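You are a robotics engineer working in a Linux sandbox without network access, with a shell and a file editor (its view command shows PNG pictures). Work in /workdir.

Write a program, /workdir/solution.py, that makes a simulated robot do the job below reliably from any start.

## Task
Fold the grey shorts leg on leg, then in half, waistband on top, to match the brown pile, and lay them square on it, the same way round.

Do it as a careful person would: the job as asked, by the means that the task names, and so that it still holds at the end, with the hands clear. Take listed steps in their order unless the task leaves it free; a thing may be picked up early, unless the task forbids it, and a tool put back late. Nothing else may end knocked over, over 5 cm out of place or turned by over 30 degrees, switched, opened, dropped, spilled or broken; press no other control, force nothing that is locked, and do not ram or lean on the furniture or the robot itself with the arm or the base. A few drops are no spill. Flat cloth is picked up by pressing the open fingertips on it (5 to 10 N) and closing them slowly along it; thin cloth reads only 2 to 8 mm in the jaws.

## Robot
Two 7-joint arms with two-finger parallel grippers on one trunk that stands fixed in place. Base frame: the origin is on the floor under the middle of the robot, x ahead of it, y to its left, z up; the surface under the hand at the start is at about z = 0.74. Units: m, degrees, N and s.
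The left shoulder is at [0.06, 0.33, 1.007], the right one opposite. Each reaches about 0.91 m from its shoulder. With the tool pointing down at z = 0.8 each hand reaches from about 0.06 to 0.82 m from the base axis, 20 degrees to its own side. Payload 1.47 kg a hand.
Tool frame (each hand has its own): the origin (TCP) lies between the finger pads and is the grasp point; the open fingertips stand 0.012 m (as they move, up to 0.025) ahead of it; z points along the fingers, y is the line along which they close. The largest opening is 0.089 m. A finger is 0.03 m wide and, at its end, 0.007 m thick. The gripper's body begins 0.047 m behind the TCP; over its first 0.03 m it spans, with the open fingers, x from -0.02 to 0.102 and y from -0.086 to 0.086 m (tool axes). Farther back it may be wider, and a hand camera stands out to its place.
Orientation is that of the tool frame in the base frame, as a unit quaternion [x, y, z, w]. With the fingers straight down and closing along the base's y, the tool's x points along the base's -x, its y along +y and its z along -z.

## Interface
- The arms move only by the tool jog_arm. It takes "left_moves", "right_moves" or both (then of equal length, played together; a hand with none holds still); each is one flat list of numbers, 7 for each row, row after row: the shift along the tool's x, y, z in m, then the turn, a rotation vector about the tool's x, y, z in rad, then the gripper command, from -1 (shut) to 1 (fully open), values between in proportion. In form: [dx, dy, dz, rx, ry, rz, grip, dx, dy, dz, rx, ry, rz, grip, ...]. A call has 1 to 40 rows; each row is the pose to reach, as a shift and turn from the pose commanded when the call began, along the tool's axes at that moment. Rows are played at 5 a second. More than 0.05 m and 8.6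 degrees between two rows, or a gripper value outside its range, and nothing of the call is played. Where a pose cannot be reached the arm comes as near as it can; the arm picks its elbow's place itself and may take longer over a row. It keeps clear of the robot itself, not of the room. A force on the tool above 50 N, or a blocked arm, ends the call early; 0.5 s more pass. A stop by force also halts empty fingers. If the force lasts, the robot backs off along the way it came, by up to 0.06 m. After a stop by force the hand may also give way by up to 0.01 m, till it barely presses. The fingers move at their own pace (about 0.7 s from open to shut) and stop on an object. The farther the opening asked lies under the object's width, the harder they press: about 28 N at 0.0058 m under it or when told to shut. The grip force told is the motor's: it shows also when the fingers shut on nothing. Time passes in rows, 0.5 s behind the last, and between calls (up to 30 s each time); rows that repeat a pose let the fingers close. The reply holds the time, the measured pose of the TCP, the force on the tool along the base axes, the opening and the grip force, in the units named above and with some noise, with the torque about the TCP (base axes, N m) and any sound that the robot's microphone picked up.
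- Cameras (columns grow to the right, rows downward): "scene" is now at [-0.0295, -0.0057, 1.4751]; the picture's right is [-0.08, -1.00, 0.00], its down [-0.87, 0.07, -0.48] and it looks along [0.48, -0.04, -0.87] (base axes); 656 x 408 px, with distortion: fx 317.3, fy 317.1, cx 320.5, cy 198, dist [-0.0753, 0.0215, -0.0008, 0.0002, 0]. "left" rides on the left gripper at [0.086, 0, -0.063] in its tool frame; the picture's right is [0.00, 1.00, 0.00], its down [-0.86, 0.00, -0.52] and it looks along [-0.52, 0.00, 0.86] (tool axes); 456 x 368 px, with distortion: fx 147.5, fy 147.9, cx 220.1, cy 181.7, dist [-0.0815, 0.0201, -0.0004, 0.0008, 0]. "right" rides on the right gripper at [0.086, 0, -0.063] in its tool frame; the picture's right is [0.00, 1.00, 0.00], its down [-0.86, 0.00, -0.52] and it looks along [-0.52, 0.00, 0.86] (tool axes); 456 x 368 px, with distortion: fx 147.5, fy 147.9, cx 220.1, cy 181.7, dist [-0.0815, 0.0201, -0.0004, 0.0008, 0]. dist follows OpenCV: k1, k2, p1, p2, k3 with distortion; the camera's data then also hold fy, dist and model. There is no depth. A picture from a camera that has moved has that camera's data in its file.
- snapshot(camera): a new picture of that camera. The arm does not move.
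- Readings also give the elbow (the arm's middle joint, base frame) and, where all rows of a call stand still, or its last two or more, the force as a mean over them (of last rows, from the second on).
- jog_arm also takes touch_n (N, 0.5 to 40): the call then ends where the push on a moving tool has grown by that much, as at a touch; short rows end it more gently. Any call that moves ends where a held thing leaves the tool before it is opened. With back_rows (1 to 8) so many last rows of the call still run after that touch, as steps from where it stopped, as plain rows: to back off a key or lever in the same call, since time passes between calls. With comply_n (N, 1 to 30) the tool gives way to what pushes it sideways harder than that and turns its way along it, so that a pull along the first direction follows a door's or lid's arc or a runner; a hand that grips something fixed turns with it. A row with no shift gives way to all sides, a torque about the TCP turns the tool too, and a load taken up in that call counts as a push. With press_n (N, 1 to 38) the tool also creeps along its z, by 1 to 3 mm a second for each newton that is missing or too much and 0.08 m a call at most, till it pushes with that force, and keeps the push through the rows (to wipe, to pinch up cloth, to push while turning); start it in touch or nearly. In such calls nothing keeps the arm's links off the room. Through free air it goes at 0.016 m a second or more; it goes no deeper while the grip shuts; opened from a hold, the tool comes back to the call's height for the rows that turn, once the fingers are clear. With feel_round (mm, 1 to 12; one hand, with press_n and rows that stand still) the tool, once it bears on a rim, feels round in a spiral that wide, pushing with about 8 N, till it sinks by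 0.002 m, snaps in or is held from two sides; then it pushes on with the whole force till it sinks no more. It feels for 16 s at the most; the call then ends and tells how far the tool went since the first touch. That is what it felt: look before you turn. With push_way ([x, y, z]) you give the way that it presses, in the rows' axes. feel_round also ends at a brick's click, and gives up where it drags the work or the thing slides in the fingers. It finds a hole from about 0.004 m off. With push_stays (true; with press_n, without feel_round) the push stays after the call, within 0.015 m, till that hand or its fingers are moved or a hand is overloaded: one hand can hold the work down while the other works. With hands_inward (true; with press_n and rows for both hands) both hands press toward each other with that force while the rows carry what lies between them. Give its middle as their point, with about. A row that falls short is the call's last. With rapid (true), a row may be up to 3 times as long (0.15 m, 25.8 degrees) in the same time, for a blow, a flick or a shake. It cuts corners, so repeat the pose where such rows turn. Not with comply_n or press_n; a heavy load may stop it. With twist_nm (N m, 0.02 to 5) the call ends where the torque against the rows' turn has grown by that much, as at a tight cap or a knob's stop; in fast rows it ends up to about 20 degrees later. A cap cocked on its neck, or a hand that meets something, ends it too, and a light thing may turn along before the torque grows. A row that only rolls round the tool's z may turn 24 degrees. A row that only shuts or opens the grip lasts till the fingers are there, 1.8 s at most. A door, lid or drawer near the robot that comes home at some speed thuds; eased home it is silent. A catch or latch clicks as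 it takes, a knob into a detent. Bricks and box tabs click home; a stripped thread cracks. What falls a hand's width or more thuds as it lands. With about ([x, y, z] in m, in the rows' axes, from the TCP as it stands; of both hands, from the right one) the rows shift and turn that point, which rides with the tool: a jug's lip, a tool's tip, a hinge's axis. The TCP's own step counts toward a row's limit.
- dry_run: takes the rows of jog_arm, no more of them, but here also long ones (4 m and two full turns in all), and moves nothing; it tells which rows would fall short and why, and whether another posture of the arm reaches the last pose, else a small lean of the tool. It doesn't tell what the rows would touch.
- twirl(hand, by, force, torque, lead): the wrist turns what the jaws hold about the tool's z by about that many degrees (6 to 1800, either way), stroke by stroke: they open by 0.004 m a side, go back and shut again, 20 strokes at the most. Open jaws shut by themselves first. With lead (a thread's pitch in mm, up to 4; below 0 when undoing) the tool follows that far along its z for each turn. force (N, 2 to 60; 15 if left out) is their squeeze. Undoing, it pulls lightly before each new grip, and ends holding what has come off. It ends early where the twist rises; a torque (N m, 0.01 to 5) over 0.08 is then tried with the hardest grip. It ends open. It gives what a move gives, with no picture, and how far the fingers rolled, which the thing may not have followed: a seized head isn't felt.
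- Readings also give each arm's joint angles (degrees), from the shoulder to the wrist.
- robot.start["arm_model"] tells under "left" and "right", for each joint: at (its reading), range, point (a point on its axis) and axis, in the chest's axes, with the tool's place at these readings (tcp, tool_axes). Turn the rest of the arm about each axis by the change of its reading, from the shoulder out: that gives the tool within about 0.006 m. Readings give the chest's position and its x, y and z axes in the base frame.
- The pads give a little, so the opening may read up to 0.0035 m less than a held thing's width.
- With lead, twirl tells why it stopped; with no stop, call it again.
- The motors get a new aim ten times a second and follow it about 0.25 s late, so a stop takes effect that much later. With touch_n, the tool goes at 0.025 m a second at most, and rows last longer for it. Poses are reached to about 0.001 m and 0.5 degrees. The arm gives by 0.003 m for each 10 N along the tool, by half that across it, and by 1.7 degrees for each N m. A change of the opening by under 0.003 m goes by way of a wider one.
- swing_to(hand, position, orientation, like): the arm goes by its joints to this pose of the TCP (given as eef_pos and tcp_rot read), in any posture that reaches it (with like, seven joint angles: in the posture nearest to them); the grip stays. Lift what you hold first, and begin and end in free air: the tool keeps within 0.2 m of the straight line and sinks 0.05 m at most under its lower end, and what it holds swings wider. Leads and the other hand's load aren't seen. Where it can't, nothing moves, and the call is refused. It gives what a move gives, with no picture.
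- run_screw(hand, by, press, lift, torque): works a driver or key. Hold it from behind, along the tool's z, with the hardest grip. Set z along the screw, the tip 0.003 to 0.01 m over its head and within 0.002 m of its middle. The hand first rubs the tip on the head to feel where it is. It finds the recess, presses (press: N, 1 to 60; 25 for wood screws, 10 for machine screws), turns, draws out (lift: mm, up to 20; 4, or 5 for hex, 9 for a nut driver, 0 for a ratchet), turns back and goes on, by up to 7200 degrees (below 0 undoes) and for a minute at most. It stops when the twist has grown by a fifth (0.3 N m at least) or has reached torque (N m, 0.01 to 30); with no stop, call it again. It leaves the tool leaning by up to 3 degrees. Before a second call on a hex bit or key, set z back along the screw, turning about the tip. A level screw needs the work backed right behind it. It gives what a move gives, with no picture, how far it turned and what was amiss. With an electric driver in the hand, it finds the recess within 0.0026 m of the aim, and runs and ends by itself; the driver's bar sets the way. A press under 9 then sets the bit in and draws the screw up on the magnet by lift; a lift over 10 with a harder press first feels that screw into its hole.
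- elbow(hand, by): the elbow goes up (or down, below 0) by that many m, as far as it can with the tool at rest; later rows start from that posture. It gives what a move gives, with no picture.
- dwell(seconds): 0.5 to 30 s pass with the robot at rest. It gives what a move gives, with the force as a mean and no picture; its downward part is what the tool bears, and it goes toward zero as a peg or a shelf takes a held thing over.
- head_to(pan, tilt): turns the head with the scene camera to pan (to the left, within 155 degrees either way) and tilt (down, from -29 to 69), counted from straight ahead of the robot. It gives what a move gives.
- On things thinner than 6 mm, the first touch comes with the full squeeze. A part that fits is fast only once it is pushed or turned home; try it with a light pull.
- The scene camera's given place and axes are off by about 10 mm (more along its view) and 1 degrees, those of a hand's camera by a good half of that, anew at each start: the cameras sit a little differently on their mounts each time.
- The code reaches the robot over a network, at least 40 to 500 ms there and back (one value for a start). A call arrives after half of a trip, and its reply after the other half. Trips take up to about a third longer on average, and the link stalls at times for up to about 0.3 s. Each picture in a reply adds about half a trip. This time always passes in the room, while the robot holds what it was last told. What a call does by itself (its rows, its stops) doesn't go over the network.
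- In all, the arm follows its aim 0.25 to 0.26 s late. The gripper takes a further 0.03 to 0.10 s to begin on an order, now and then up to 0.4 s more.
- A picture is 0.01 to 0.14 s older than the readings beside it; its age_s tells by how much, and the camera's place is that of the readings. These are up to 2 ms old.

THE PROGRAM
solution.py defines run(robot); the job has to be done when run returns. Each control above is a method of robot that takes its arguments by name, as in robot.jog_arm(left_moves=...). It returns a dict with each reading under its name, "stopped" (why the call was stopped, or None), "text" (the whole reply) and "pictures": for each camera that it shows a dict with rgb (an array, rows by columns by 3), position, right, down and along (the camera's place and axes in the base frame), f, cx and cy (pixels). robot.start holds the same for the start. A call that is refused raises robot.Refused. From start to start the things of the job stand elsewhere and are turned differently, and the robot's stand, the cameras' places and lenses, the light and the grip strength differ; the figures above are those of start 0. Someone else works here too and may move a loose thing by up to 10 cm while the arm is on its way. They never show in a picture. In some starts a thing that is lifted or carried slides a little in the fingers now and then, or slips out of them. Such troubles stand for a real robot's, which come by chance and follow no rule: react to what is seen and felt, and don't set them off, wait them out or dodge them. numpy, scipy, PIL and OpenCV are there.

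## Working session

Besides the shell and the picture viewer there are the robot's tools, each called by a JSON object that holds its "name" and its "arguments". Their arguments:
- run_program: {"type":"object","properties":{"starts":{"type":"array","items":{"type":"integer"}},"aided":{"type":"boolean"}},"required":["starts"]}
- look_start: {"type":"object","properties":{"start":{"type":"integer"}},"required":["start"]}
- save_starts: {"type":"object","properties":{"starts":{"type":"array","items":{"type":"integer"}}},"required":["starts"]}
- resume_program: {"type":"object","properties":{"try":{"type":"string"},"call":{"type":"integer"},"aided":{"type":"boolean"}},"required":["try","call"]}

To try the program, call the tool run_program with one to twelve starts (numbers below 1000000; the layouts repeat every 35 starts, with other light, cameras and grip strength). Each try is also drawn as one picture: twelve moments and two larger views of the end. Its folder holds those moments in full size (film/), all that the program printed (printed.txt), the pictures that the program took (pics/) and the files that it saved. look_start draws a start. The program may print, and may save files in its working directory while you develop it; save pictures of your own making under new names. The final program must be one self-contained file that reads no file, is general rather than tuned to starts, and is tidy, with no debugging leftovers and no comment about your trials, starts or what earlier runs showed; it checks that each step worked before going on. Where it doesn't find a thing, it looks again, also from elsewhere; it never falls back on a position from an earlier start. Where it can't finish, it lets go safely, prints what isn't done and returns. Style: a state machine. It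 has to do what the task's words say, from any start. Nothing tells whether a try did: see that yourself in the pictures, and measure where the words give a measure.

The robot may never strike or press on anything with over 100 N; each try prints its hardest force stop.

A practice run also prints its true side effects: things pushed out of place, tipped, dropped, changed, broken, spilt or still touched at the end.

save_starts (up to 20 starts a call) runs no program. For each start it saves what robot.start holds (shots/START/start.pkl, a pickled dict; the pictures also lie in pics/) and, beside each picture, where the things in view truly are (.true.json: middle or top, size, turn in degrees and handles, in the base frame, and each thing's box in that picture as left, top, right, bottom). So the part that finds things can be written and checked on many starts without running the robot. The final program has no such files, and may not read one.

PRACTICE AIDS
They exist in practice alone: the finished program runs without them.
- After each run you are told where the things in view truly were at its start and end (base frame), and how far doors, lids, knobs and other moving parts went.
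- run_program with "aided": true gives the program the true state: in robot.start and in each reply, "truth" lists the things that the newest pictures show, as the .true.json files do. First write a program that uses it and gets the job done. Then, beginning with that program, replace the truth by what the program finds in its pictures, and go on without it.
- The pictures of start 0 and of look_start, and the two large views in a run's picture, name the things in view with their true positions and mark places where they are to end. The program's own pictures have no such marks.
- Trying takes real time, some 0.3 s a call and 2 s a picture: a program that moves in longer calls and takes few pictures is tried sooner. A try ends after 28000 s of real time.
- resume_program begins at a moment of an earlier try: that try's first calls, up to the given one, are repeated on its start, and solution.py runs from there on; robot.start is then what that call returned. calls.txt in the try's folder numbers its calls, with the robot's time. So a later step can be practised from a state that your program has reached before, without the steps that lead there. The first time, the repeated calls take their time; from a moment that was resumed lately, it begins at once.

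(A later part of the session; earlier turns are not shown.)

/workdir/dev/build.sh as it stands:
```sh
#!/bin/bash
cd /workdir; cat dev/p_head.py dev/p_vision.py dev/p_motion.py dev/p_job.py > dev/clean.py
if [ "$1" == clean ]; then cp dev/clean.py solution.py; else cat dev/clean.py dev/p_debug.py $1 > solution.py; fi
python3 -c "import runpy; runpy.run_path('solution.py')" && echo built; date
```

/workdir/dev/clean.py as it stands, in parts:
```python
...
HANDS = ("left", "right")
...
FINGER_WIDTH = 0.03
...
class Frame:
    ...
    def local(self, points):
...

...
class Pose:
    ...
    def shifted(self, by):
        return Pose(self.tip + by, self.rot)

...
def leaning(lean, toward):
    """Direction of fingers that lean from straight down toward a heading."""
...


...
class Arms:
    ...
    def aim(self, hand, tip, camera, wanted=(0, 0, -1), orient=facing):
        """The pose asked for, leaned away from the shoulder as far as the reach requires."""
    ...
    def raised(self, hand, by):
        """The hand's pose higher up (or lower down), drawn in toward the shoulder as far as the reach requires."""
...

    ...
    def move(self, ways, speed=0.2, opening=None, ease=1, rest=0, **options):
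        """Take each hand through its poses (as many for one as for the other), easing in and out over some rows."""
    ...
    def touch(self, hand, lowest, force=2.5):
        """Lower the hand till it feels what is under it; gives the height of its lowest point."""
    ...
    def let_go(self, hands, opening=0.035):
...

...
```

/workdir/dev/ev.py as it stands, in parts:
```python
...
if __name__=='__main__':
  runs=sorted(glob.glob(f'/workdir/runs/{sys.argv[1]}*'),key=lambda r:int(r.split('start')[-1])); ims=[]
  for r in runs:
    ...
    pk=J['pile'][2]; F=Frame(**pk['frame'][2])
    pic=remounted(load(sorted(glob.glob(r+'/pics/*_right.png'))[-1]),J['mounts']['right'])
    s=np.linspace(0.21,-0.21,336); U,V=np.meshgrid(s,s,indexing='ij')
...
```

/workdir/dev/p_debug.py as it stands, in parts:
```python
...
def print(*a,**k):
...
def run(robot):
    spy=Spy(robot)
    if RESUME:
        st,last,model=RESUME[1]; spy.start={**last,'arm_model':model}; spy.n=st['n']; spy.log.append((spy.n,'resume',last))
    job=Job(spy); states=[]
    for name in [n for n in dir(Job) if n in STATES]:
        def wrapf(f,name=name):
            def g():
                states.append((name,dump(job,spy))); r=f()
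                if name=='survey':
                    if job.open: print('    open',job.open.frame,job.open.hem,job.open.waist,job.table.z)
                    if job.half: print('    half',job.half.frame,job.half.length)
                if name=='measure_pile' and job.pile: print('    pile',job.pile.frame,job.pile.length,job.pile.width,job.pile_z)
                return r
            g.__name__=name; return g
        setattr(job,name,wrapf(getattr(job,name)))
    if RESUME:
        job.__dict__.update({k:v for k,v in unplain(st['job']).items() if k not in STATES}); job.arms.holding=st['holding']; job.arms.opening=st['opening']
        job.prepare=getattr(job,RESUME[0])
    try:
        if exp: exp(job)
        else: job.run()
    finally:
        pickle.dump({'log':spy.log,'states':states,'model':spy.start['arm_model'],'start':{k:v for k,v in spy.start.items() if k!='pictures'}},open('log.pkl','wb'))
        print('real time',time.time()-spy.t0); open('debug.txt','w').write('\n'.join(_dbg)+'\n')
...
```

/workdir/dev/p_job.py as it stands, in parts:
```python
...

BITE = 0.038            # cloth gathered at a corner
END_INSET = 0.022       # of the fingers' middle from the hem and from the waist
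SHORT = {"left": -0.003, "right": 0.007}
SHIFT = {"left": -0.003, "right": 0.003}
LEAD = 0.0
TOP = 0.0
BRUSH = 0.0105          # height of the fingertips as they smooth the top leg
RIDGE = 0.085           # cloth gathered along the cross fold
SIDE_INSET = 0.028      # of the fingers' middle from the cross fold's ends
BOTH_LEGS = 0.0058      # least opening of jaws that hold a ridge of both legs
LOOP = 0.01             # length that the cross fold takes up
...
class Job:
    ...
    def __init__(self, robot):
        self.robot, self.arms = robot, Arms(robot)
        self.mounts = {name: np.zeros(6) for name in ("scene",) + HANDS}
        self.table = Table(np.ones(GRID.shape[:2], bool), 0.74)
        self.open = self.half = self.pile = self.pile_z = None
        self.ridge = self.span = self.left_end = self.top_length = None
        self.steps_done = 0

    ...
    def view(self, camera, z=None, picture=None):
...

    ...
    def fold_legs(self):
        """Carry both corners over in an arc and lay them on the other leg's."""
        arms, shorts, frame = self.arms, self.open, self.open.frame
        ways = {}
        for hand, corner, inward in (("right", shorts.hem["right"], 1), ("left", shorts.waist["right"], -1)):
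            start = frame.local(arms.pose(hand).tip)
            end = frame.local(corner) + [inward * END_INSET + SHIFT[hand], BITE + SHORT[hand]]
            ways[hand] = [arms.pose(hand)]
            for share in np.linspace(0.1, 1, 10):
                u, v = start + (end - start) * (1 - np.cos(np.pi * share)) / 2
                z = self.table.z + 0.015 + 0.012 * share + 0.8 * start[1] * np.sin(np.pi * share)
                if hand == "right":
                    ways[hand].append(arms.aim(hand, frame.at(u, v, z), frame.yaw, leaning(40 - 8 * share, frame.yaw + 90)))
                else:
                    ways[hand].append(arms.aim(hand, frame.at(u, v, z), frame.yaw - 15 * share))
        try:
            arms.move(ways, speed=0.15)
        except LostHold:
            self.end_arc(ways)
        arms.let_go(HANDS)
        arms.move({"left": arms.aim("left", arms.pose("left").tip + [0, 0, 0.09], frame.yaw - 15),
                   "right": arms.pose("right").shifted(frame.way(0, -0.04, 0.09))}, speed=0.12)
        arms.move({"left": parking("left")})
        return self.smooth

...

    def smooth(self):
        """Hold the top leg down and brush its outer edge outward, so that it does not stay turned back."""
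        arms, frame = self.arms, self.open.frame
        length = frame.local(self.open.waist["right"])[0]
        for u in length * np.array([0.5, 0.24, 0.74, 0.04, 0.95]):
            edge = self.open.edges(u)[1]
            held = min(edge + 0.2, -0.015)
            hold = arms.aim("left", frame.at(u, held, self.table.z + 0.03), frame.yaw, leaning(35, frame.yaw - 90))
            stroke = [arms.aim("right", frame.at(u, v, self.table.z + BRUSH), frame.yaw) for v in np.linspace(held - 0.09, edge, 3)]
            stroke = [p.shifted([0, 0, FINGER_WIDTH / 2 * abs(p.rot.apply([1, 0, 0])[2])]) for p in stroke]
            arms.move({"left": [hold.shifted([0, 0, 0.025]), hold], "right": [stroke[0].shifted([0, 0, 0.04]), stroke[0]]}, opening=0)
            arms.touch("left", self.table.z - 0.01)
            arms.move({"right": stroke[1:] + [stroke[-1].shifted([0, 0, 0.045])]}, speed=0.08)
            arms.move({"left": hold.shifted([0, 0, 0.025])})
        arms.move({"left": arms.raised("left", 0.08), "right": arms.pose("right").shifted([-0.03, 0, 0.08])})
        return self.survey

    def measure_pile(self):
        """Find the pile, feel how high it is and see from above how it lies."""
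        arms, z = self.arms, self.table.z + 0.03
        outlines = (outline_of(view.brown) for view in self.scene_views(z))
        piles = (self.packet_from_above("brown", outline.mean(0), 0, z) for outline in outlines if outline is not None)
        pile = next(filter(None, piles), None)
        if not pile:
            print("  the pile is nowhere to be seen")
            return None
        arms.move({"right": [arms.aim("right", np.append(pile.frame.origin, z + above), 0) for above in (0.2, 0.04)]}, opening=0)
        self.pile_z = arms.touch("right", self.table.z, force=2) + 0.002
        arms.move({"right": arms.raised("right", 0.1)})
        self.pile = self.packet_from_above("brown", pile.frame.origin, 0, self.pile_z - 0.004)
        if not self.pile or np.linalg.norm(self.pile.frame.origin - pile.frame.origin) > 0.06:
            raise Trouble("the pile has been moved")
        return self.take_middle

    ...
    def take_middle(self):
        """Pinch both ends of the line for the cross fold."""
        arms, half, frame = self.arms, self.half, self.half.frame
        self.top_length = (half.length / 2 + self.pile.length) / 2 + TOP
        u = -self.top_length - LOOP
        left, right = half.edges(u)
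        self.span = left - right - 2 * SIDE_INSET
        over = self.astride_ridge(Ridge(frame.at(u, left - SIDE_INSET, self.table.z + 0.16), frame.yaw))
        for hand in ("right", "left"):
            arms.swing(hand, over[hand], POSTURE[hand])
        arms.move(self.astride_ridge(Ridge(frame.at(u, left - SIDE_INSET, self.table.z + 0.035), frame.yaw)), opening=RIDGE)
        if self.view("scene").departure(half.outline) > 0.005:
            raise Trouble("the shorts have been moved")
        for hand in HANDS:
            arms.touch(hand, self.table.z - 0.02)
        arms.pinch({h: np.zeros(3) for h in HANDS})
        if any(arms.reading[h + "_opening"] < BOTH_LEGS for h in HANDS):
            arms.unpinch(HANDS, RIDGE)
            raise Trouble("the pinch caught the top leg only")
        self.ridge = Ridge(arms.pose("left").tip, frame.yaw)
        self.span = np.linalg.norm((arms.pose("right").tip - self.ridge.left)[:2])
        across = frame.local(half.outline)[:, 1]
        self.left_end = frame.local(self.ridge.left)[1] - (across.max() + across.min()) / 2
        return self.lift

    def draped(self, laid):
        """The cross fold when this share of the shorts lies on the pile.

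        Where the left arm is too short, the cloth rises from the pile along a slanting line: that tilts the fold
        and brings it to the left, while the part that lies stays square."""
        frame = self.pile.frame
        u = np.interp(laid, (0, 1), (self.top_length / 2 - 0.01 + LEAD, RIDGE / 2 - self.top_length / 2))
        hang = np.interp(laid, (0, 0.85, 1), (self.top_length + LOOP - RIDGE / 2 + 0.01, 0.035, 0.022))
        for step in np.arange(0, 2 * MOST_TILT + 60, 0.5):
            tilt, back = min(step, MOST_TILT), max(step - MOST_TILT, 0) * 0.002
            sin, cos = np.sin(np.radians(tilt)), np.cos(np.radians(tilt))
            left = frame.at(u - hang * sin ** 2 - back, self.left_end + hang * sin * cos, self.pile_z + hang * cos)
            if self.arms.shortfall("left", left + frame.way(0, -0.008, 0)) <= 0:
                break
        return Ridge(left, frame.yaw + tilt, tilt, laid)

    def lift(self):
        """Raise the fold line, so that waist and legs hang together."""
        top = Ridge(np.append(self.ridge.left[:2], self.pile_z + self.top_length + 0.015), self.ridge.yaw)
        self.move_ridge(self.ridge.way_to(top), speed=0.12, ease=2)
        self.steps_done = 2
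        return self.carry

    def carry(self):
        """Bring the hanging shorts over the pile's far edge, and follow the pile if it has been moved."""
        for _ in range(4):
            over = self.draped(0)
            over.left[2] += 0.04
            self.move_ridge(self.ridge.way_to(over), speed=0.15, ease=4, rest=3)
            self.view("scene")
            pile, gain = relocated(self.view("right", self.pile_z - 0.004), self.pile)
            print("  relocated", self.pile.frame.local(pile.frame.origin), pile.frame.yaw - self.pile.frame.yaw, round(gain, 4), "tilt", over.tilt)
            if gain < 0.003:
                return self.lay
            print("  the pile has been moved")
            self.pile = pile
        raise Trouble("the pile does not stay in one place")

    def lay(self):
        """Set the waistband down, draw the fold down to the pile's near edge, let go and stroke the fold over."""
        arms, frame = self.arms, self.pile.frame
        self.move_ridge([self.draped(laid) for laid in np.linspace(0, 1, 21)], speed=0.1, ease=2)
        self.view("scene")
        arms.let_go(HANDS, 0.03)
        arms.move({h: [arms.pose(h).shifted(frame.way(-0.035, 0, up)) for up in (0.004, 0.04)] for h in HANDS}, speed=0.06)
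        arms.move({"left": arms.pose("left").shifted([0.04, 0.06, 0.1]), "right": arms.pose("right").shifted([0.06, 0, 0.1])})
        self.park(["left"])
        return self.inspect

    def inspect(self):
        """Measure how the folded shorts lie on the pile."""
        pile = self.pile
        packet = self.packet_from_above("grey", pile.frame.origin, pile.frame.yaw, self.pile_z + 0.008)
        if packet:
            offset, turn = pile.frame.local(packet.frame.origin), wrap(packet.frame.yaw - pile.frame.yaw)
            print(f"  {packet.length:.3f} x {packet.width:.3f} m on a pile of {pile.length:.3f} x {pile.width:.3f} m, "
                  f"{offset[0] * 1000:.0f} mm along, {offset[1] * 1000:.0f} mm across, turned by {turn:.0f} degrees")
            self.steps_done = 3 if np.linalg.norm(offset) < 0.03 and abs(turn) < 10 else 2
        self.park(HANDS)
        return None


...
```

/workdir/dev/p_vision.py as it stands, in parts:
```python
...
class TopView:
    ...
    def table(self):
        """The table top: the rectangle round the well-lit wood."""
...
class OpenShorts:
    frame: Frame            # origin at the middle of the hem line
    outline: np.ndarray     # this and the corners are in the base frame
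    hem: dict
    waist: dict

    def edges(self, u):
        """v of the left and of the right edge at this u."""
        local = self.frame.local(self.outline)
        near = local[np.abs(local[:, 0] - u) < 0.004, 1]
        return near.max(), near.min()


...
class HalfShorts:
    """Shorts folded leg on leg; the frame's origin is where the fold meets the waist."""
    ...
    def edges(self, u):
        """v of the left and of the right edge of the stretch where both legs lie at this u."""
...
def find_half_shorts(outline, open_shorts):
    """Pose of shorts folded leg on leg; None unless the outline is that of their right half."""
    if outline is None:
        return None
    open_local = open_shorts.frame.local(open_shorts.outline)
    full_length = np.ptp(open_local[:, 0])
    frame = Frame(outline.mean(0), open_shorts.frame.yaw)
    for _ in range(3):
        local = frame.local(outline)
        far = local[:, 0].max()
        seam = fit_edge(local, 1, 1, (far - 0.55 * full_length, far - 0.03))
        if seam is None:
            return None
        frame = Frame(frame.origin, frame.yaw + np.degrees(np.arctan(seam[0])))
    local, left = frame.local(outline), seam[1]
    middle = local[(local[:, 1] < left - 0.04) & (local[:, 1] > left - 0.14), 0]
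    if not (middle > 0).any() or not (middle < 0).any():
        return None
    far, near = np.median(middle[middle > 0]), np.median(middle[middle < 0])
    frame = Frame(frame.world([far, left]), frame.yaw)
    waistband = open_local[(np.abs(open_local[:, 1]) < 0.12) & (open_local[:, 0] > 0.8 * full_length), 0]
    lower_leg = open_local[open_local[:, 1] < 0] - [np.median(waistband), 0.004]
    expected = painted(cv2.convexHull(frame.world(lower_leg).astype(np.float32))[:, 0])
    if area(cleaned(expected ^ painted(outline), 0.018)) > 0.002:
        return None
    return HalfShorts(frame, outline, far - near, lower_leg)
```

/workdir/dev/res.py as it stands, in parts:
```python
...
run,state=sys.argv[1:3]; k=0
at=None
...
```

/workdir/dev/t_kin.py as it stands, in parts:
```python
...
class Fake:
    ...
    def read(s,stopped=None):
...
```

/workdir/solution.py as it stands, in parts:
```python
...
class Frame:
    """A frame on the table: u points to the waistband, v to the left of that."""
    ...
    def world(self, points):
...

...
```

View /workdir/out/s.png

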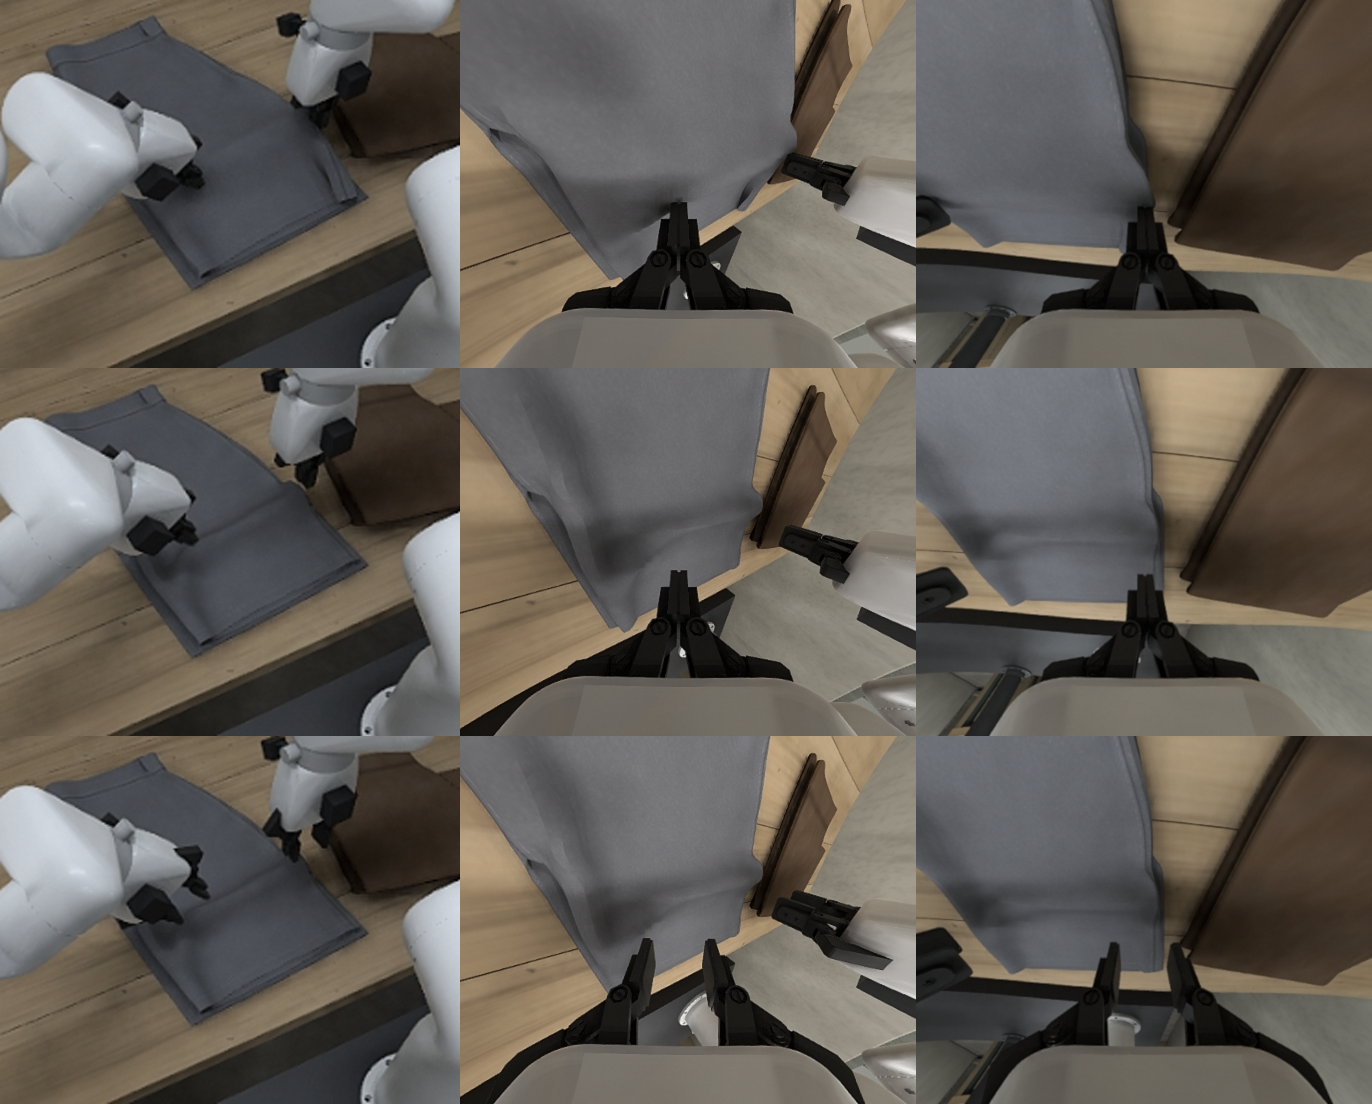

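```bash
cd /workdir/dev; python3 - <<'E'
s=open('p_job.py').read()
def rep(a,b):
    global s
    assert s.count(a)==1,(s.count(a),a)
    s=s.replace(a,b)
i=s.index('BITE = '); j=s.index('ROLL = ')
s=s[:i]+'''BITE = 0.038            # cloth gathered at a corner
END_INSET = 0.022       # of the fingers' middle from the hem and from the waist
BRUSH = 0.0135          # height of the fingertips as they smooth the top leg
STROKES = (0.5, 0.24, 0.74, 0.04, 0.95)     # where they do so, in shares of the way from hem to waist
RIDGE = 0.085           # cloth gathered along the cross fold
SIDE_INSET = 0.028      # of the fingers' middle from the cross fold's ends
BOTH_LEGS = 0.0058      # least opening of jaws that hold a ridge of both legs
LEAD = 0.015            # laying down begins this far behind the pile, so that all layers are drawn taut
'''+s[j:]
rep('''for hand, corner, inward in (("right", shorts.hem["right"], 1), ("left", shorts.waist["right"], -1)):''','''for hand, corner, inward, short in (("right", shorts.hem["right"], 1, 0.007), ("left", shorts.waist["right"], -1, -0.003)):''')
rep("[inward * END_INSET + SHIFT[hand], BITE + SHORT[hand]]","[inward * END_INSET - 0.004, BITE + short]")
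i=s.index('    def smooth(self):'); j=s.index('    def measure_pile')
s=s[:i]+'''    def smooth(self):
        """Hold the top leg down and brush its outer edge outward, so that it does not stay turned back."""
        arms, frame, z = self.arms, self.open.frame, self.table.z
        for u in frame.local(self.open.waist["right"])[0] * np.array(STROKES):
            edge = self.open.edges(u)[1]
            held = min(edge + 0.2, -0.015)
            over, hold = (arms.aim("left", frame.at(u, held, z + up), frame.yaw, leaning(35, frame.yaw - 90)) for up in (0.075, 0.03))
            stroke = [arms.aim("right", frame.at(u, v, z + BRUSH), frame.yaw) for v in np.linspace(held - 0.09, edge, 3)]
            stroke = [p.shifted([0, 0, FINGER_WIDTH / 2 * abs(p.rot.apply([1, 0, 0])[2])]) for p in stroke]
            arms.move({"left": [over, hold], "right": [stroke[0].shifted([0, 0, 0.055]), stroke[0]]}, opening=0)
            arms.touch("left", z - 0.01)
            arms.move({"right": stroke[1:] + [stroke[-1].shifted([0, 0, 0.045])]}, speed=0.08)
            # The hands near each other as they rise, so that cloth drawn taut between them falls off.
            arms.move({"left": over, "right": arms.aim("right", frame.at(u, edge + 0.03, z + 0.085), frame.yaw)}, speed=0.08)
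        arms.move({h: arms.raised(h, 0.06) for h in HANDS})
        return self.survey

'''+s[j:]
rep("self.ridge = self.span = self.left_end = self.top_length = None","self.ridge = self.span = self.left_end = None")
rep('''        self.top_length = (half.length / 2 + self.pile.length) / 2 + TOP
        u = -self.top_length - LOOP
''','''        u = -self.pile.length
''')
rep('"""Pinch both ends of the line for the cross fold."""','"""Pinch both ends of the line for the cross fold, which lies the pile\'s length from the waist."""')
rep('''        frame = self.pile.frame
        u = np.interp(laid, (0, 1), (self.top_length / 2 - 0.01 + LEAD, RIDGE / 2 - self.top_length / 2))
        hang = np.interp(laid, (0, 0.85, 1), (self.top_length + LOOP - RIDGE / 2 + 0.01, 0.035, 0.022))
''','''        frame, length = self.pile.frame, self.pile.length
        u = np.interp(laid, (0, 1), (length / 2 + LEAD, (RIDGE - length) / 2 - 0.002))
        hang = np.interp(laid, (0, 0.85, 1), (length - RIDGE / 2 + 0.01, 0.035, 0.022))
''')
rep("self.pile_z + self.top_length + 0.015","self.pile_z + self.pile.length")
rep('''            self.view("scene")
            pile, gain''','''            pile, gain''')
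rep('''            print("  relocated", self.pile.frame.local(pile.frame.origin), pile.frame.yaw - self.pile.frame.yaw, round(gain, 4), "tilt", over.tilt)
''','')
rep('''        self.view("scene")
        arms.let_go(HANDS, 0.03)''','''        arms.let_go(HANDS, 0.03)''')
rep('''            self.steps_done = 3 if np.linalg.norm(offset) < 0.03 and abs(turn) < 10 else 2
''','''            if max(abs(packet.length - pile.length), abs(packet.width - pile.width)) < 0.04:
                self.steps_done = 3 if np.linalg.norm(offset) < 0.03 and abs(turn) < 10 else 2
''')
rep('''        self.steps_done = 2
        return self.carry''','''        return self.carry''')
open('p_job.py','w').write(s)
E
grep -n "half.length\|\.length" p_job.py p_vision.py | cut -c1-140
cat > /tmp/e.py <<'E'
def exp(j):
    global STROKES
    arms,frame,z=j.arms,j.open.frame,j.table.z
    u=frame.local(j.open.waist["right"])[0]*0.24; edge=j.open.edges(u)[1]; held=min(edge+0.2,-0.015)
    over=arms.aim("left", frame.at(u, held, z + 0.075), frame.yaw, leaning(35, frame.yaw - 90))
    arms.move({"left": over, "right": arms.aim("right", frame.at(u, edge + 0.03, z + 0.085), frame.yaw)}, speed=0.08)
    for c in('scene','left','right'): j.robot.snapshot(camera=c)
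    STROKES=STROKES[2:]; j.run()
E
sed -i "s/job.__dict__.update({k:v for k,v in unplain(st\['job'\]).items() if k not in STATES})/job.__dict__.update({k:v for k,v in unplain(st['job']).items() if k not in STATES})/" p_debug.py
python3 res.py runs/019_start159 smooth@39 /tmp/e.py
```

```text
p_job.py:260:        u = -self.pile.length
p_job.py:286:        frame, length = self.pile.frame, self.pile.length
p_job.py:299:        top = Ridge(np.append(self.ridge.left[:2], self.pile_z + self.pile.length), self.ridge.yaw)
p_job.py:332:            print(f"  {packet.length:.3f} x {packet.width:.3f} m on a pile of {pile.length:.3f} x {pile.width:.3f} m, "
p_job.py:334:            if max(abs(packet.length - pile.length), abs(packet.width - pile.width)) < 0.04:
p_vision.py:273:    return Packet(frame, frame.world(local), pile.length, pile.width), float(gain)
built
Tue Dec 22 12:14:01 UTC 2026
resume runs/019_start159 call 39
```

{"name": "resume_program", "arguments": {"try": "runs/019_start159", "call": 39, "aided": true}}

```text
start 159: the program ran to its end; ended at 208 s after 52 calls; force stops 0; side effects: none; picture: runs/021_start159/film.png
truly, at the start (base frame, m): grey work shorts middle [0.503, -0.08, 0.743], its own corners (two of the hem, then the upper outer ends) [[0.244, 0.22, 0.746], [0.288, -0.413, 0.746], [0.758, -0.261, 0.747], [0.73, 0.131, 0.751]], the middle of its top edge [0.744, -0.063, 0.742], 100% lying open; folded brown shorts middle [0.444, -0.607, 0.764], turned -99.0 degrees; folded brown shorts middle [0.45, -0.602, 0.748], turned -102.0 degrees
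truly, at the end (base frame, m): grey work shorts middle [0.44, -0.587, 0.782], its own corners (two of the hem, then the upper outer ends) [[0.47, -0.744, 0.773], [0.495, -0.756, 0.778], [0.592, -0.669, 0.772], [0.566, -0.679, 0.787]], the middle of its top edge [0.616, -0.495, 0.787], 31% lying open; blue wash basket middle [0.76, 0.43, 0.78], turned -90.0 degrees
  0.291 x 0.290 m on a pile of 0.274 x 0.303 m, 6 mm along, 0 mm across, turned by -1 degrees
Done.
```

```bash
cd /workdir/dev; python3 - <<'E'
s=open('p_vision.py').read()
def rep(a,b):
    global s
    assert s.count(a)==1,(s.count(a),a)
    s=s.replace(a,b)
rep('''    outline: np.ndarray
    length: float
    lower_leg''','''    outline: np.ndarray
    lower_leg''')
rep('''    middle = local[(local[:, 1] < left - 0.04) & (local[:, 1] > left - 0.14), 0]
    if not (middle > 0).any() or not (middle < 0).any():
        return None
    far, near = np.median(middle[middle > 0]), np.median(middle[middle < 0])
    frame = Frame(frame.world([far, left]), frame.yaw)
''','''    waist = local[(local[:, 0] > 0) & (local[:, 1] < left - 0.04) & (local[:, 1] > left - 0.14), 0]
    if not len(waist):
        return None
    frame = Frame(frame.world([np.median(waist), left]), frame.yaw)
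''')
rep("HalfShorts(frame, outline, far - near, lower_leg)","HalfShorts(frame, outline, lower_leg)")
open('p_vision.py','w').write(s)
E
sed -i "s/job.half.frame,job.half.length)/job.half.frame)/" p_debug.py
./build.sh clean; cd ..; mkdir -p dev/v5; cp dev/p_*.py solution.py dev/v5/
python3 -m pyflakes solution.py 2>&1 | head; python3 - <<'E'
import re,ast
s=open('/workdir/solution.py').read(); t=ast.parse(s)
names=[n.name for n in ast.walk(t) if isinstance(n,(ast.FunctionDef,ast.ClassDef))]+[x.id for n in t.body if isinstance(n,ast.Assign) for x in n.targets if isinstance(x,ast.Name)]
print('unused:',[n for n in names if len(re.findall(r'\b'+n+r'\b',s))<2]); print(len(s.splitlines()),'lines, longest',max(map(len,s.splitlines())))
print([l.strip() for l in s.splitlines() if 'print(' in l]); print(re.findall(r'truth|open\(|pickle|start \d',s))
E
```

```text
built
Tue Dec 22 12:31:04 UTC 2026
python3.13: No module named pyflakes
unused: []
971 lines, longest 144
['print(state.__name__)', 'print("  trouble:", trouble)', 'print("Not done: " + "; ".join(left_over) if left_over else "Done.")', 'print("  no shorts are to be seen that lie open or leg on leg")', 'print("  the pile is nowhere to be seen")', 'print("  the pile has been moved")', 'print(f"  {packet.length:.3f} x {packet.width:.3f} m on a pile of {pile.length:.3f} x {pile.width:.3f} m, "']
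[]
```

{"name": "run_program", "arguments": {"starts": [350,351,352,353,354,355,356,357,358,359,360,361]}}

```text
start 350: the program ran to its end; ended at 193 s after 86 calls; force stops 0; side effects: none; picture: runs/022_start350/film.png
truly, at the start (base frame, m): grey work shorts middle [0.503, 0.02, 0.743], its own corners (two of the hem, then the upper outer ends) [[0.244, 0.32, 0.746], [0.288, -0.313, 0.746], [0.758, -0.161, 0.747], [0.73, 0.231, 0.751]], the middle of its top edge [0.744, 0.037, 0.742], 100% lying open; folded brown shorts middle [0.417, -0.513, 0.764], turned -75.0 degrees; folded brown shorts middle [0.421, -0.506, 0.748], turned -78.0 degrees
truly, at the end (base frame, m): grey work shorts middle [0.4, -0.496, 0.783], its own corners (two of the hem, then the upper outer ends) [[0.506, -0.62, 0.774], [0.527, -0.646, 0.768], [0.566, -0.5, 0.776], [0.546, -0.499, 0.796]], the middle of its top edge [0.497, -0.316, 0.782], 32% lying open; folded brown shorts middle [0.417, -0.513, 0.764], turned -75.0 degrees; folded brown shorts middle [0.421, -0.506, 0.748], turned -78.0 degrees
prepare
survey
take_hem
take_waist
fold_legs
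smooth
survey
measure_pile
take_middle
lift
carry
lay
inspect
  0.283 x 0.315 m on a pile of 0.274 x 0.304 m, 0 mm along, 1 mm across, turned by 3 degrees
Done.

start 351: the program ran to its end; ended at 254 s after 96 calls; force stops 0; side effects: none; picture: runs/022_start351/film.png
truly, at the start (base frame, m): grey work shorts middle [0.503, 0.02, 0.743], its own corners (two of the hem, then the upper outer ends) [[0.244, 0.32, 0.746], [0.288, -0.313, 0.746], [0.758, -0.161, 0.747], [0.73, 0.231, 0.751]], the middle of its top edge [0.744, 0.037, 0.742], 100% lying open; folded brown shorts middle [0.449, -0.547, 0.764], turned -70.0 degrees; folded brown shorts middle [0.452, -0.539, 0.748], turned -73.0 degrees
truly, at the end (base frame, m): grey work shorts middle [0.43, -0.533, 0.783], its own corners (two of the hem, then the upper outer ends) [[0.517, -0.661, 0.773], [0.565, -0.657, 0.777], [0.597, -0.524, 0.774], [0.587, -0.533, 0.792]], the middle of its top edge [0.531, -0.361, 0.789], 31% lying open; folded brown shorts middle [0.449, -0.547, 0.764], turned -70.0 degrees; folded brown shorts middle [0.452, -0.539, 0.748], turned -73.0 degrees
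prepare
survey
take_hem
take_waist
fold_legs
smooth
survey
measure_pile
take_middle
lift
carry
lay
inspect
  0.281 x 0.297 m on a pile of 0.273 x 0.303 m, 2 mm along, 3 mm across, turned by 1 degrees
Done.

start 352: the program ran to its end; ended at 191 s after 86 calls; force stops 0; side effects: none; picture: runs/022_start352/film.png
truly, at the start (base frame, m): grey work shorts middle [0.553, 0.07, 0.743], its own corners (two of the hem, then the upper outer ends) [[0.294, 0.37, 0.746], [0.338, -0.263, 0.746], [0.808, -0.111, 0.747], [0.78, 0.281, 0.751]], the middle of its top edge [0.794, 0.087, 0.742], 100% lying open
truly, at the end (base frame, m): grey work shorts middle [0.574, -0.457, 0.782], its own corners (two of the hem, then the upper outer ends) [[0.626, -0.607, 0.773], [0.669, -0.613, 0.772], [0.728, -0.516, 0.776], [0.719, -0.512, 0.798]], the middle of its top edge [0.725, -0.324, 0.786], 31% lying open; folded brown shorts middle [0.588, -0.477, 0.764], turned -88.0 degrees; folded brown shorts middle [0.594, -0.47, 0.748], turned -91.0 degrees
prepare
survey
take_hem
take_waist
fold_legs
smooth
survey
measure_pile
take_middle
lift
carry
lay
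inspect
  0.276 x 0.294 m on a pile of 0.273 x 0.303 m, -2 mm along, 2 mm across, turned by -0 degrees
Done.

start 353: the program ran to its end; ended at 222 s after 86 calls; force stops 0; side effects: none; picture: runs/022_start353/film.png
truly, at the start (base frame, m): grey work shorts middle [0.503, 0.02, 0.743], its own corners (two of the hem, then the upper outer ends) [[0.244, 0.32, 0.746], [0.288, -0.313, 0.746], [0.758, -0.161, 0.747], [0.73, 0.231, 0.751]], the middle of its top edge [0.744, 0.037, 0.742], 100% lying open
truly, at the end (base frame, m): grey work shorts middle [0.482, -0.521, 0.782], its own corners (two of the hem, then the upper outer ends) [[0.54, -0.649, 0.773], [0.582, -0.669, 0.77], [0.643, -0.565, 0.774], [0.617, -0.574, 0.791]], the middle of its top edge [0.619, -0.385, 0.798], 31% lying open; folded brown shorts middle [0.494, -0.539, 0.764], turned -87.0 degrees; folded brown shorts middle [0.5, -0.532, 0.748], turned -90.0 degrees
prepare
survey
take_hem
take_waist
fold_legs
smooth
survey
measure_pile
take_middle
lift
carry
lay
inspect
  0.284 x 0.291 m on a pile of 0.273 x 0.302 m, -1 mm along, 1 mm across, turned by 2 degrees
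Done.

start 354: the program ran to its end; ended at 185 s after 84 calls; force stops 0; side effects: none; picture: runs/022_start354/film.png
truly, at the start (base frame, m): grey work shorts middle [0.503, 0.02, 0.743], its own corners (two of the hem, then the upper outer ends) [[0.244, 0.32, 0.746], [0.288, -0.313, 0.746], [0.758, -0.161, 0.747], [0.73, 0.231, 0.751]], the middle of its top edge [0.744, 0.037, 0.742], 100% lying open
truly, at the end (base frame, m): grey work shorts middle [0.488, -0.488, 0.78], its own corners (two of the hem, then the upper outer ends) [[0.538, -0.667, 0.777], [0.55, -0.66, 0.79], [0.636, -0.552, 0.774], [0.624, -0.563, 0.792]], the middle of its top edge [0.648, -0.377, 0.789], 32% lying open; folded brown shorts middle [0.495, -0.514, 0.764], turned -95.0 degrees; folded brown shorts middle [0.502, -0.508, 0.748], turned -98.0 degrees
prepare
survey
take_hem
take_waist
fold_legs
smooth
survey
measure_pile
take_middle
lift
carry
lay
inspect
  0.279 x 0.305 m on a pile of 0.274 x 0.302 m, -0 mm along, 4 mm across, turned by 1 degrees
Done.

start 355: the program ran to its end; ended at 202 s after 90 calls; force stops 0; side effects: none; picture: runs/022_start355/film.png
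truly, at the start (base frame, m): grey work shorts middle [0.503, 0.02, 0.743], its own corners (two of the hem, then the upper outer ends) [[0.244, 0.32, 0.746], [0.288, -0.313, 0.746], [0.758, -0.161, 0.747], [0.73, 0.231, 0.751]], the middle of its top edge [0.744, 0.037, 0.742], 100% lying open; folded brown shorts middle [0.522, -0.528, 0.764], turned -95.0 degrees; folded brown shorts middle [0.528, -0.522, 0.748], turned -97.0 degrees
truly, at the end (base frame, m): grey work shorts middle [0.515, -0.507, 0.782], its own corners (two of the hem, then the upper outer ends) [[0.566, -0.666, 0.773], [0.588, -0.678, 0.777], [0.672, -0.574, 0.775], [0.652, -0.572, 0.794]], the middle of its top edge [0.68, -0.385, 0.79], 31% lying open; folded brown shorts middle [0.522, -0.528, 0.764], turned -95.0 degrees; folded brown shorts middle [0.528, -0.522, 0.748], turned -97.0 degrees
prepare
survey
take_hem
take_waist
fold_legs
smooth
survey
measure_pile
take_middle
lift
carry
lay
inspect
  0.288 x 0.299 m on a pile of 0.274 x 0.303 m, 5 mm along, 2 mm across, turned by 2 degrees
Done.

start 356: the program ran to its end; ended at 225 s after 88 calls; force stops 0; side effects: none; picture: runs/022_start356/film.png
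truly, at the start (base frame, m): grey work shorts middle [0.553, 0.07, 0.743], its own corners (two of the hem, then the upper outer ends) [[0.294, 0.37, 0.746], [0.338, -0.263, 0.746], [0.808, -0.111, 0.747], [0.78, 0.281, 0.751]], the middle of its top edge [0.794, 0.087, 0.742], 100% lying open
truly, at the end (base frame, m): grey work shorts middle [0.523, -0.447, 0.781], its own corners (two of the hem, then the upper outer ends) [[0.593, -0.6, 0.773], [0.61, -0.608, 0.784], [0.674, -0.515, 0.776], [0.664, -0.499, 0.794]], the middle of its top edge [0.679, -0.317, 0.777], 31% lying open; folded brown shorts middle [0.533, -0.462, 0.764], turned -90.0 degrees; folded brown shorts middle [0.539, -0.456, 0.748], turned -93.0 degrees
prepare
survey
take_hem
take_waist
fold_legs
smooth
survey
measure_pile
take_middle
lift
carry
lay
inspect
  0.282 x 0.295 m on a pile of 0.275 x 0.304 m, 2 mm along, -3 mm across, turned by 1 degrees
Done.

start 357: the program ran to its end; ended at 231 s after 88 calls; force stops 0; side effects: none; picture: runs/022_start357/film.png
truly, at the start (base frame, m): grey work shorts middle [0.503, 0.02, 0.743], its own corners (two of the hem, then the upper outer ends) [[0.244, 0.32, 0.746], [0.288, -0.313, 0.746], [0.758, -0.161, 0.747], [0.73, 0.231, 0.751]], the middle of its top edge [0.744, 0.037, 0.742], 100% lying open; folded brown shorts middle [0.43, -0.524, 0.764], turned -102.0 degrees; folded brown shorts middle [0.437, -0.519, 0.748], turned -105.0 degrees
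truly, at the end (base frame, m): grey work shorts middle [0.425, -0.504, 0.781], its own corners (two of the hem, then the upper outer ends) [[0.431, -0.654, 0.774], [0.47, -0.668, 0.775], [0.572, -0.592, 0.771], [0.549, -0.594, 0.791]], the middle of its top edge [0.602, -0.416, 0.793], 31% lying open; folded brown shorts middle [0.43, -0.524, 0.764], turned -102.0 degrees; folded brown shorts middle [0.437, -0.519, 0.748], turned -105.0 degrees
prepare
survey
take_hem
take_waist
fold_legs
smooth
survey
measure_pile
take_middle
lift
carry
lay
inspect
  0.288 x 0.289 m on a pile of 0.273 x 0.303 m, 4 mm along, 2 mm across, turned by 0 degrees
Done.

start 358: the program ran to its end; ended at 185 s after 84 calls; force stops 0; side effects: none; picture: runs/022_start358/film.png
truly, at the start (base frame, m): grey work shorts middle [0.503, 0.02, 0.743], its own corners (two of the hem, then the upper outer ends) [[0.244, 0.32, 0.746], [0.288, -0.313, 0.746], [0.758, -0.161, 0.747], [0.73, 0.231, 0.751]], the middle of its top edge [0.744, 0.037, 0.742], 100% lying open; folded brown shorts middle [0.506, -0.485, 0.764], turned -91.0 degrees; folded brown shorts middle [0.511, -0.479, 0.748], turned -94.0 degrees; blue wash basket middle [0.76, 0.53, 0.78], turned -90.0 degrees
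truly, at the end (base frame, m): grey work shorts middle [0.495, -0.464, 0.783], its own corners (two of the hem, then the upper outer ends) [[0.544, -0.612, 0.773], [0.575, -0.636, 0.768], [0.654, -0.519, 0.773], [0.635, -0.512, 0.795]], the middle of its top edge [0.641, -0.323, 0.784], 31% lying open; folded brown shorts middle [0.505, -0.485, 0.764], turned -91.0 degrees; folded brown shorts middle [0.511, -0.479, 0.748], turned -94.0 degrees
prepare
survey
take_hem
take_waist
fold_legs
smooth
survey
measure_pile
take_middle
lift
carry
lay
inspect
  0.284 x 0.306 m on a pile of 0.273 x 0.302 m, 2 mm along, 1 mm across, turned by 2 degrees
Done.

start 359: the program ran to its end; ended at 202 s after 88 calls; force stops 0; side effects: none; picture: runs/022_start359/film.png
truly, at the start (base frame, m): grey work shorts middle [0.503, 0.07, 0.743], its own corners (two of the hem, then the upper outer ends) [[0.243, 0.37, 0.746], [0.288, -0.263, 0.746], [0.758, -0.111, 0.747], [0.73, 0.281, 0.751]], the middle of its top edge [0.744, 0.087, 0.742], 100% lying open
truly, at the end (base frame, m): grey work shorts middle [0.398, -0.474, 0.781], its own corners (two of the hem, then the upper outer ends) [[0.496, -0.611, 0.773], [0.521, -0.604, 0.778], [0.561, -0.495, 0.776], [0.551, -0.501, 0.794]], the middle of its top edge [0.515, -0.316, 0.793], 31% lying open; folded brown shorts middle [0.417, -0.488, 0.764], turned -76.0 degrees; folded brown shorts middle [0.42, -0.48, 0.748], turned -78.0 degrees
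prepare
survey
take_hem
take_waist
fold_legs
smooth
survey
measure_pile
take_middle
lift
carry
lay
inspect
  0.278 x 0.290 m on a pile of 0.272 x 0.301 m, -3 mm along, 2 mm across, turned by 0 degrees
Done.

start 360: the program ran to its end; ended at 200 s after 84 calls; force stops 0; side effects: none; picture: runs/022_start360/film.png
truly, at the start (base frame, m): grey work shorts middle [0.503, 0.02, 0.743], its own corners (two of the hem, then the upper outer ends) [[0.244, 0.32, 0.746], [0.288, -0.313, 0.746], [0.758, -0.161, 0.747], [0.73, 0.231, 0.751]], the middle of its top edge [0.744, 0.037, 0.742], 100% lying open; folded brown shorts middle [0.473, -0.492, 0.764], turned -83.0 degrees; folded brown shorts middle [0.477, -0.486, 0.748], turned -86.0 degrees
truly, at the end (base frame, m): grey work shorts middle [0.454, -0.478, 0.783], its own corners (two of the hem, then the upper outer ends) [[0.515, -0.624, 0.773], [0.559, -0.617, 0.776], [0.617, -0.518, 0.773], [0.6, -0.523, 0.794]], the middle of its top edge [0.593, -0.338, 0.788], 31% lying open; folded brown shorts middle [0.472, -0.492, 0.764], turned -83.0 degrees; folded brown shorts middle [0.477, -0.486, 0.748], turned -86.0 degrees
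prepare
survey
take_hem
take_waist
fold_legs
smooth
survey
measure_pile
take_middle
lift
carry
lay
inspect
  0.282 x 0.288 m on a pile of 0.272 x 0.301 m, -4 mm along, 0 mm across, turned by -1 degrees
Done.

start 361: the program ran to its end; ended at 230 s after 90 calls; force stops 0; side effects: none; picture: runs/022_start361/film.png
truly, at the start (base frame, m): grey work shorts middle [0.503, 0.02, 0.743], its own corners (two of the hem, then the upper outer ends) [[0.244, 0.32, 0.746], [0.288, -0.313, 0.746], [0.758, -0.161, 0.747], [0.73, 0.231, 0.751]], the middle of its top edge [0.744, 0.037, 0.742], 100% lying open
truly, at the end (base frame, m): grey work shorts middle [0.444, -0.524, 0.782], its own corners (two of the hem, then the upper outer ends) [[0.517, -0.656, 0.773], [0.552, -0.679, 0.757], [0.609, -0.557, 0.773], [0.587, -0.542, 0.792]], the middle of its top edge [0.565, -0.362, 0.778], 32% lying open; folded brown shorts middle [0.453, -0.537, 0.764], turned -78.0 degrees; folded brown shorts middle [0.458, -0.53, 0.748], turned -81.0 degrees
prepare
survey
take_hem
take_waist
fold_legs
smooth
survey
measure_pile
take_middle
lift
carry
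lay
inspect
  0.284 x 0.305 m on a pile of 0.273 x 0.303 m, 1 mm along, -4 mm across, turned by -0 degrees
Done.
```

```bash
cd /workdir; cmp solution.py runs/022_start350/solution.py && echo same; ls runs/022_start350; cat > dev/endm.py <<'E'
"""endm.py PREFIX: for each try, the pile from above before (left) and the packet from above at the end (right)."""
import sys,glob,cv2,numpy as np
ims=[]
for r in sorted(glob.glob(f'/workdir/runs/{sys.argv[1]}*')):
    P=sorted(glob.glob(r+'/pics/*_right.png'))
    if P:
        a=cv2.resize(cv2.imread(P[-1])[20:240,118:338],(220,220)); 
    f=cv2.imread(r+'/film.png'); b=cv2.resize(f[600:860,850:1170],(271,220)); 
    im=np.hstack([a if P else b[:,:220]*0,b]); cv2.putText(im,r.split('start')[-1],(4,14),0,0.5,(0,0,255),1); ims.append(im)
ims+=[ims[0]*0]*(-len(ims)%3)
cv2.imwrite('/workdir/out/s.png',np.vstack([np.hstack(ims[i:i+3]) for i in range(0,len(ims),3)]))
E
python3 dev/endm.py 022
```

```text
same
calls.txt
film
film.png
pics
printed.txt
solution.py
```

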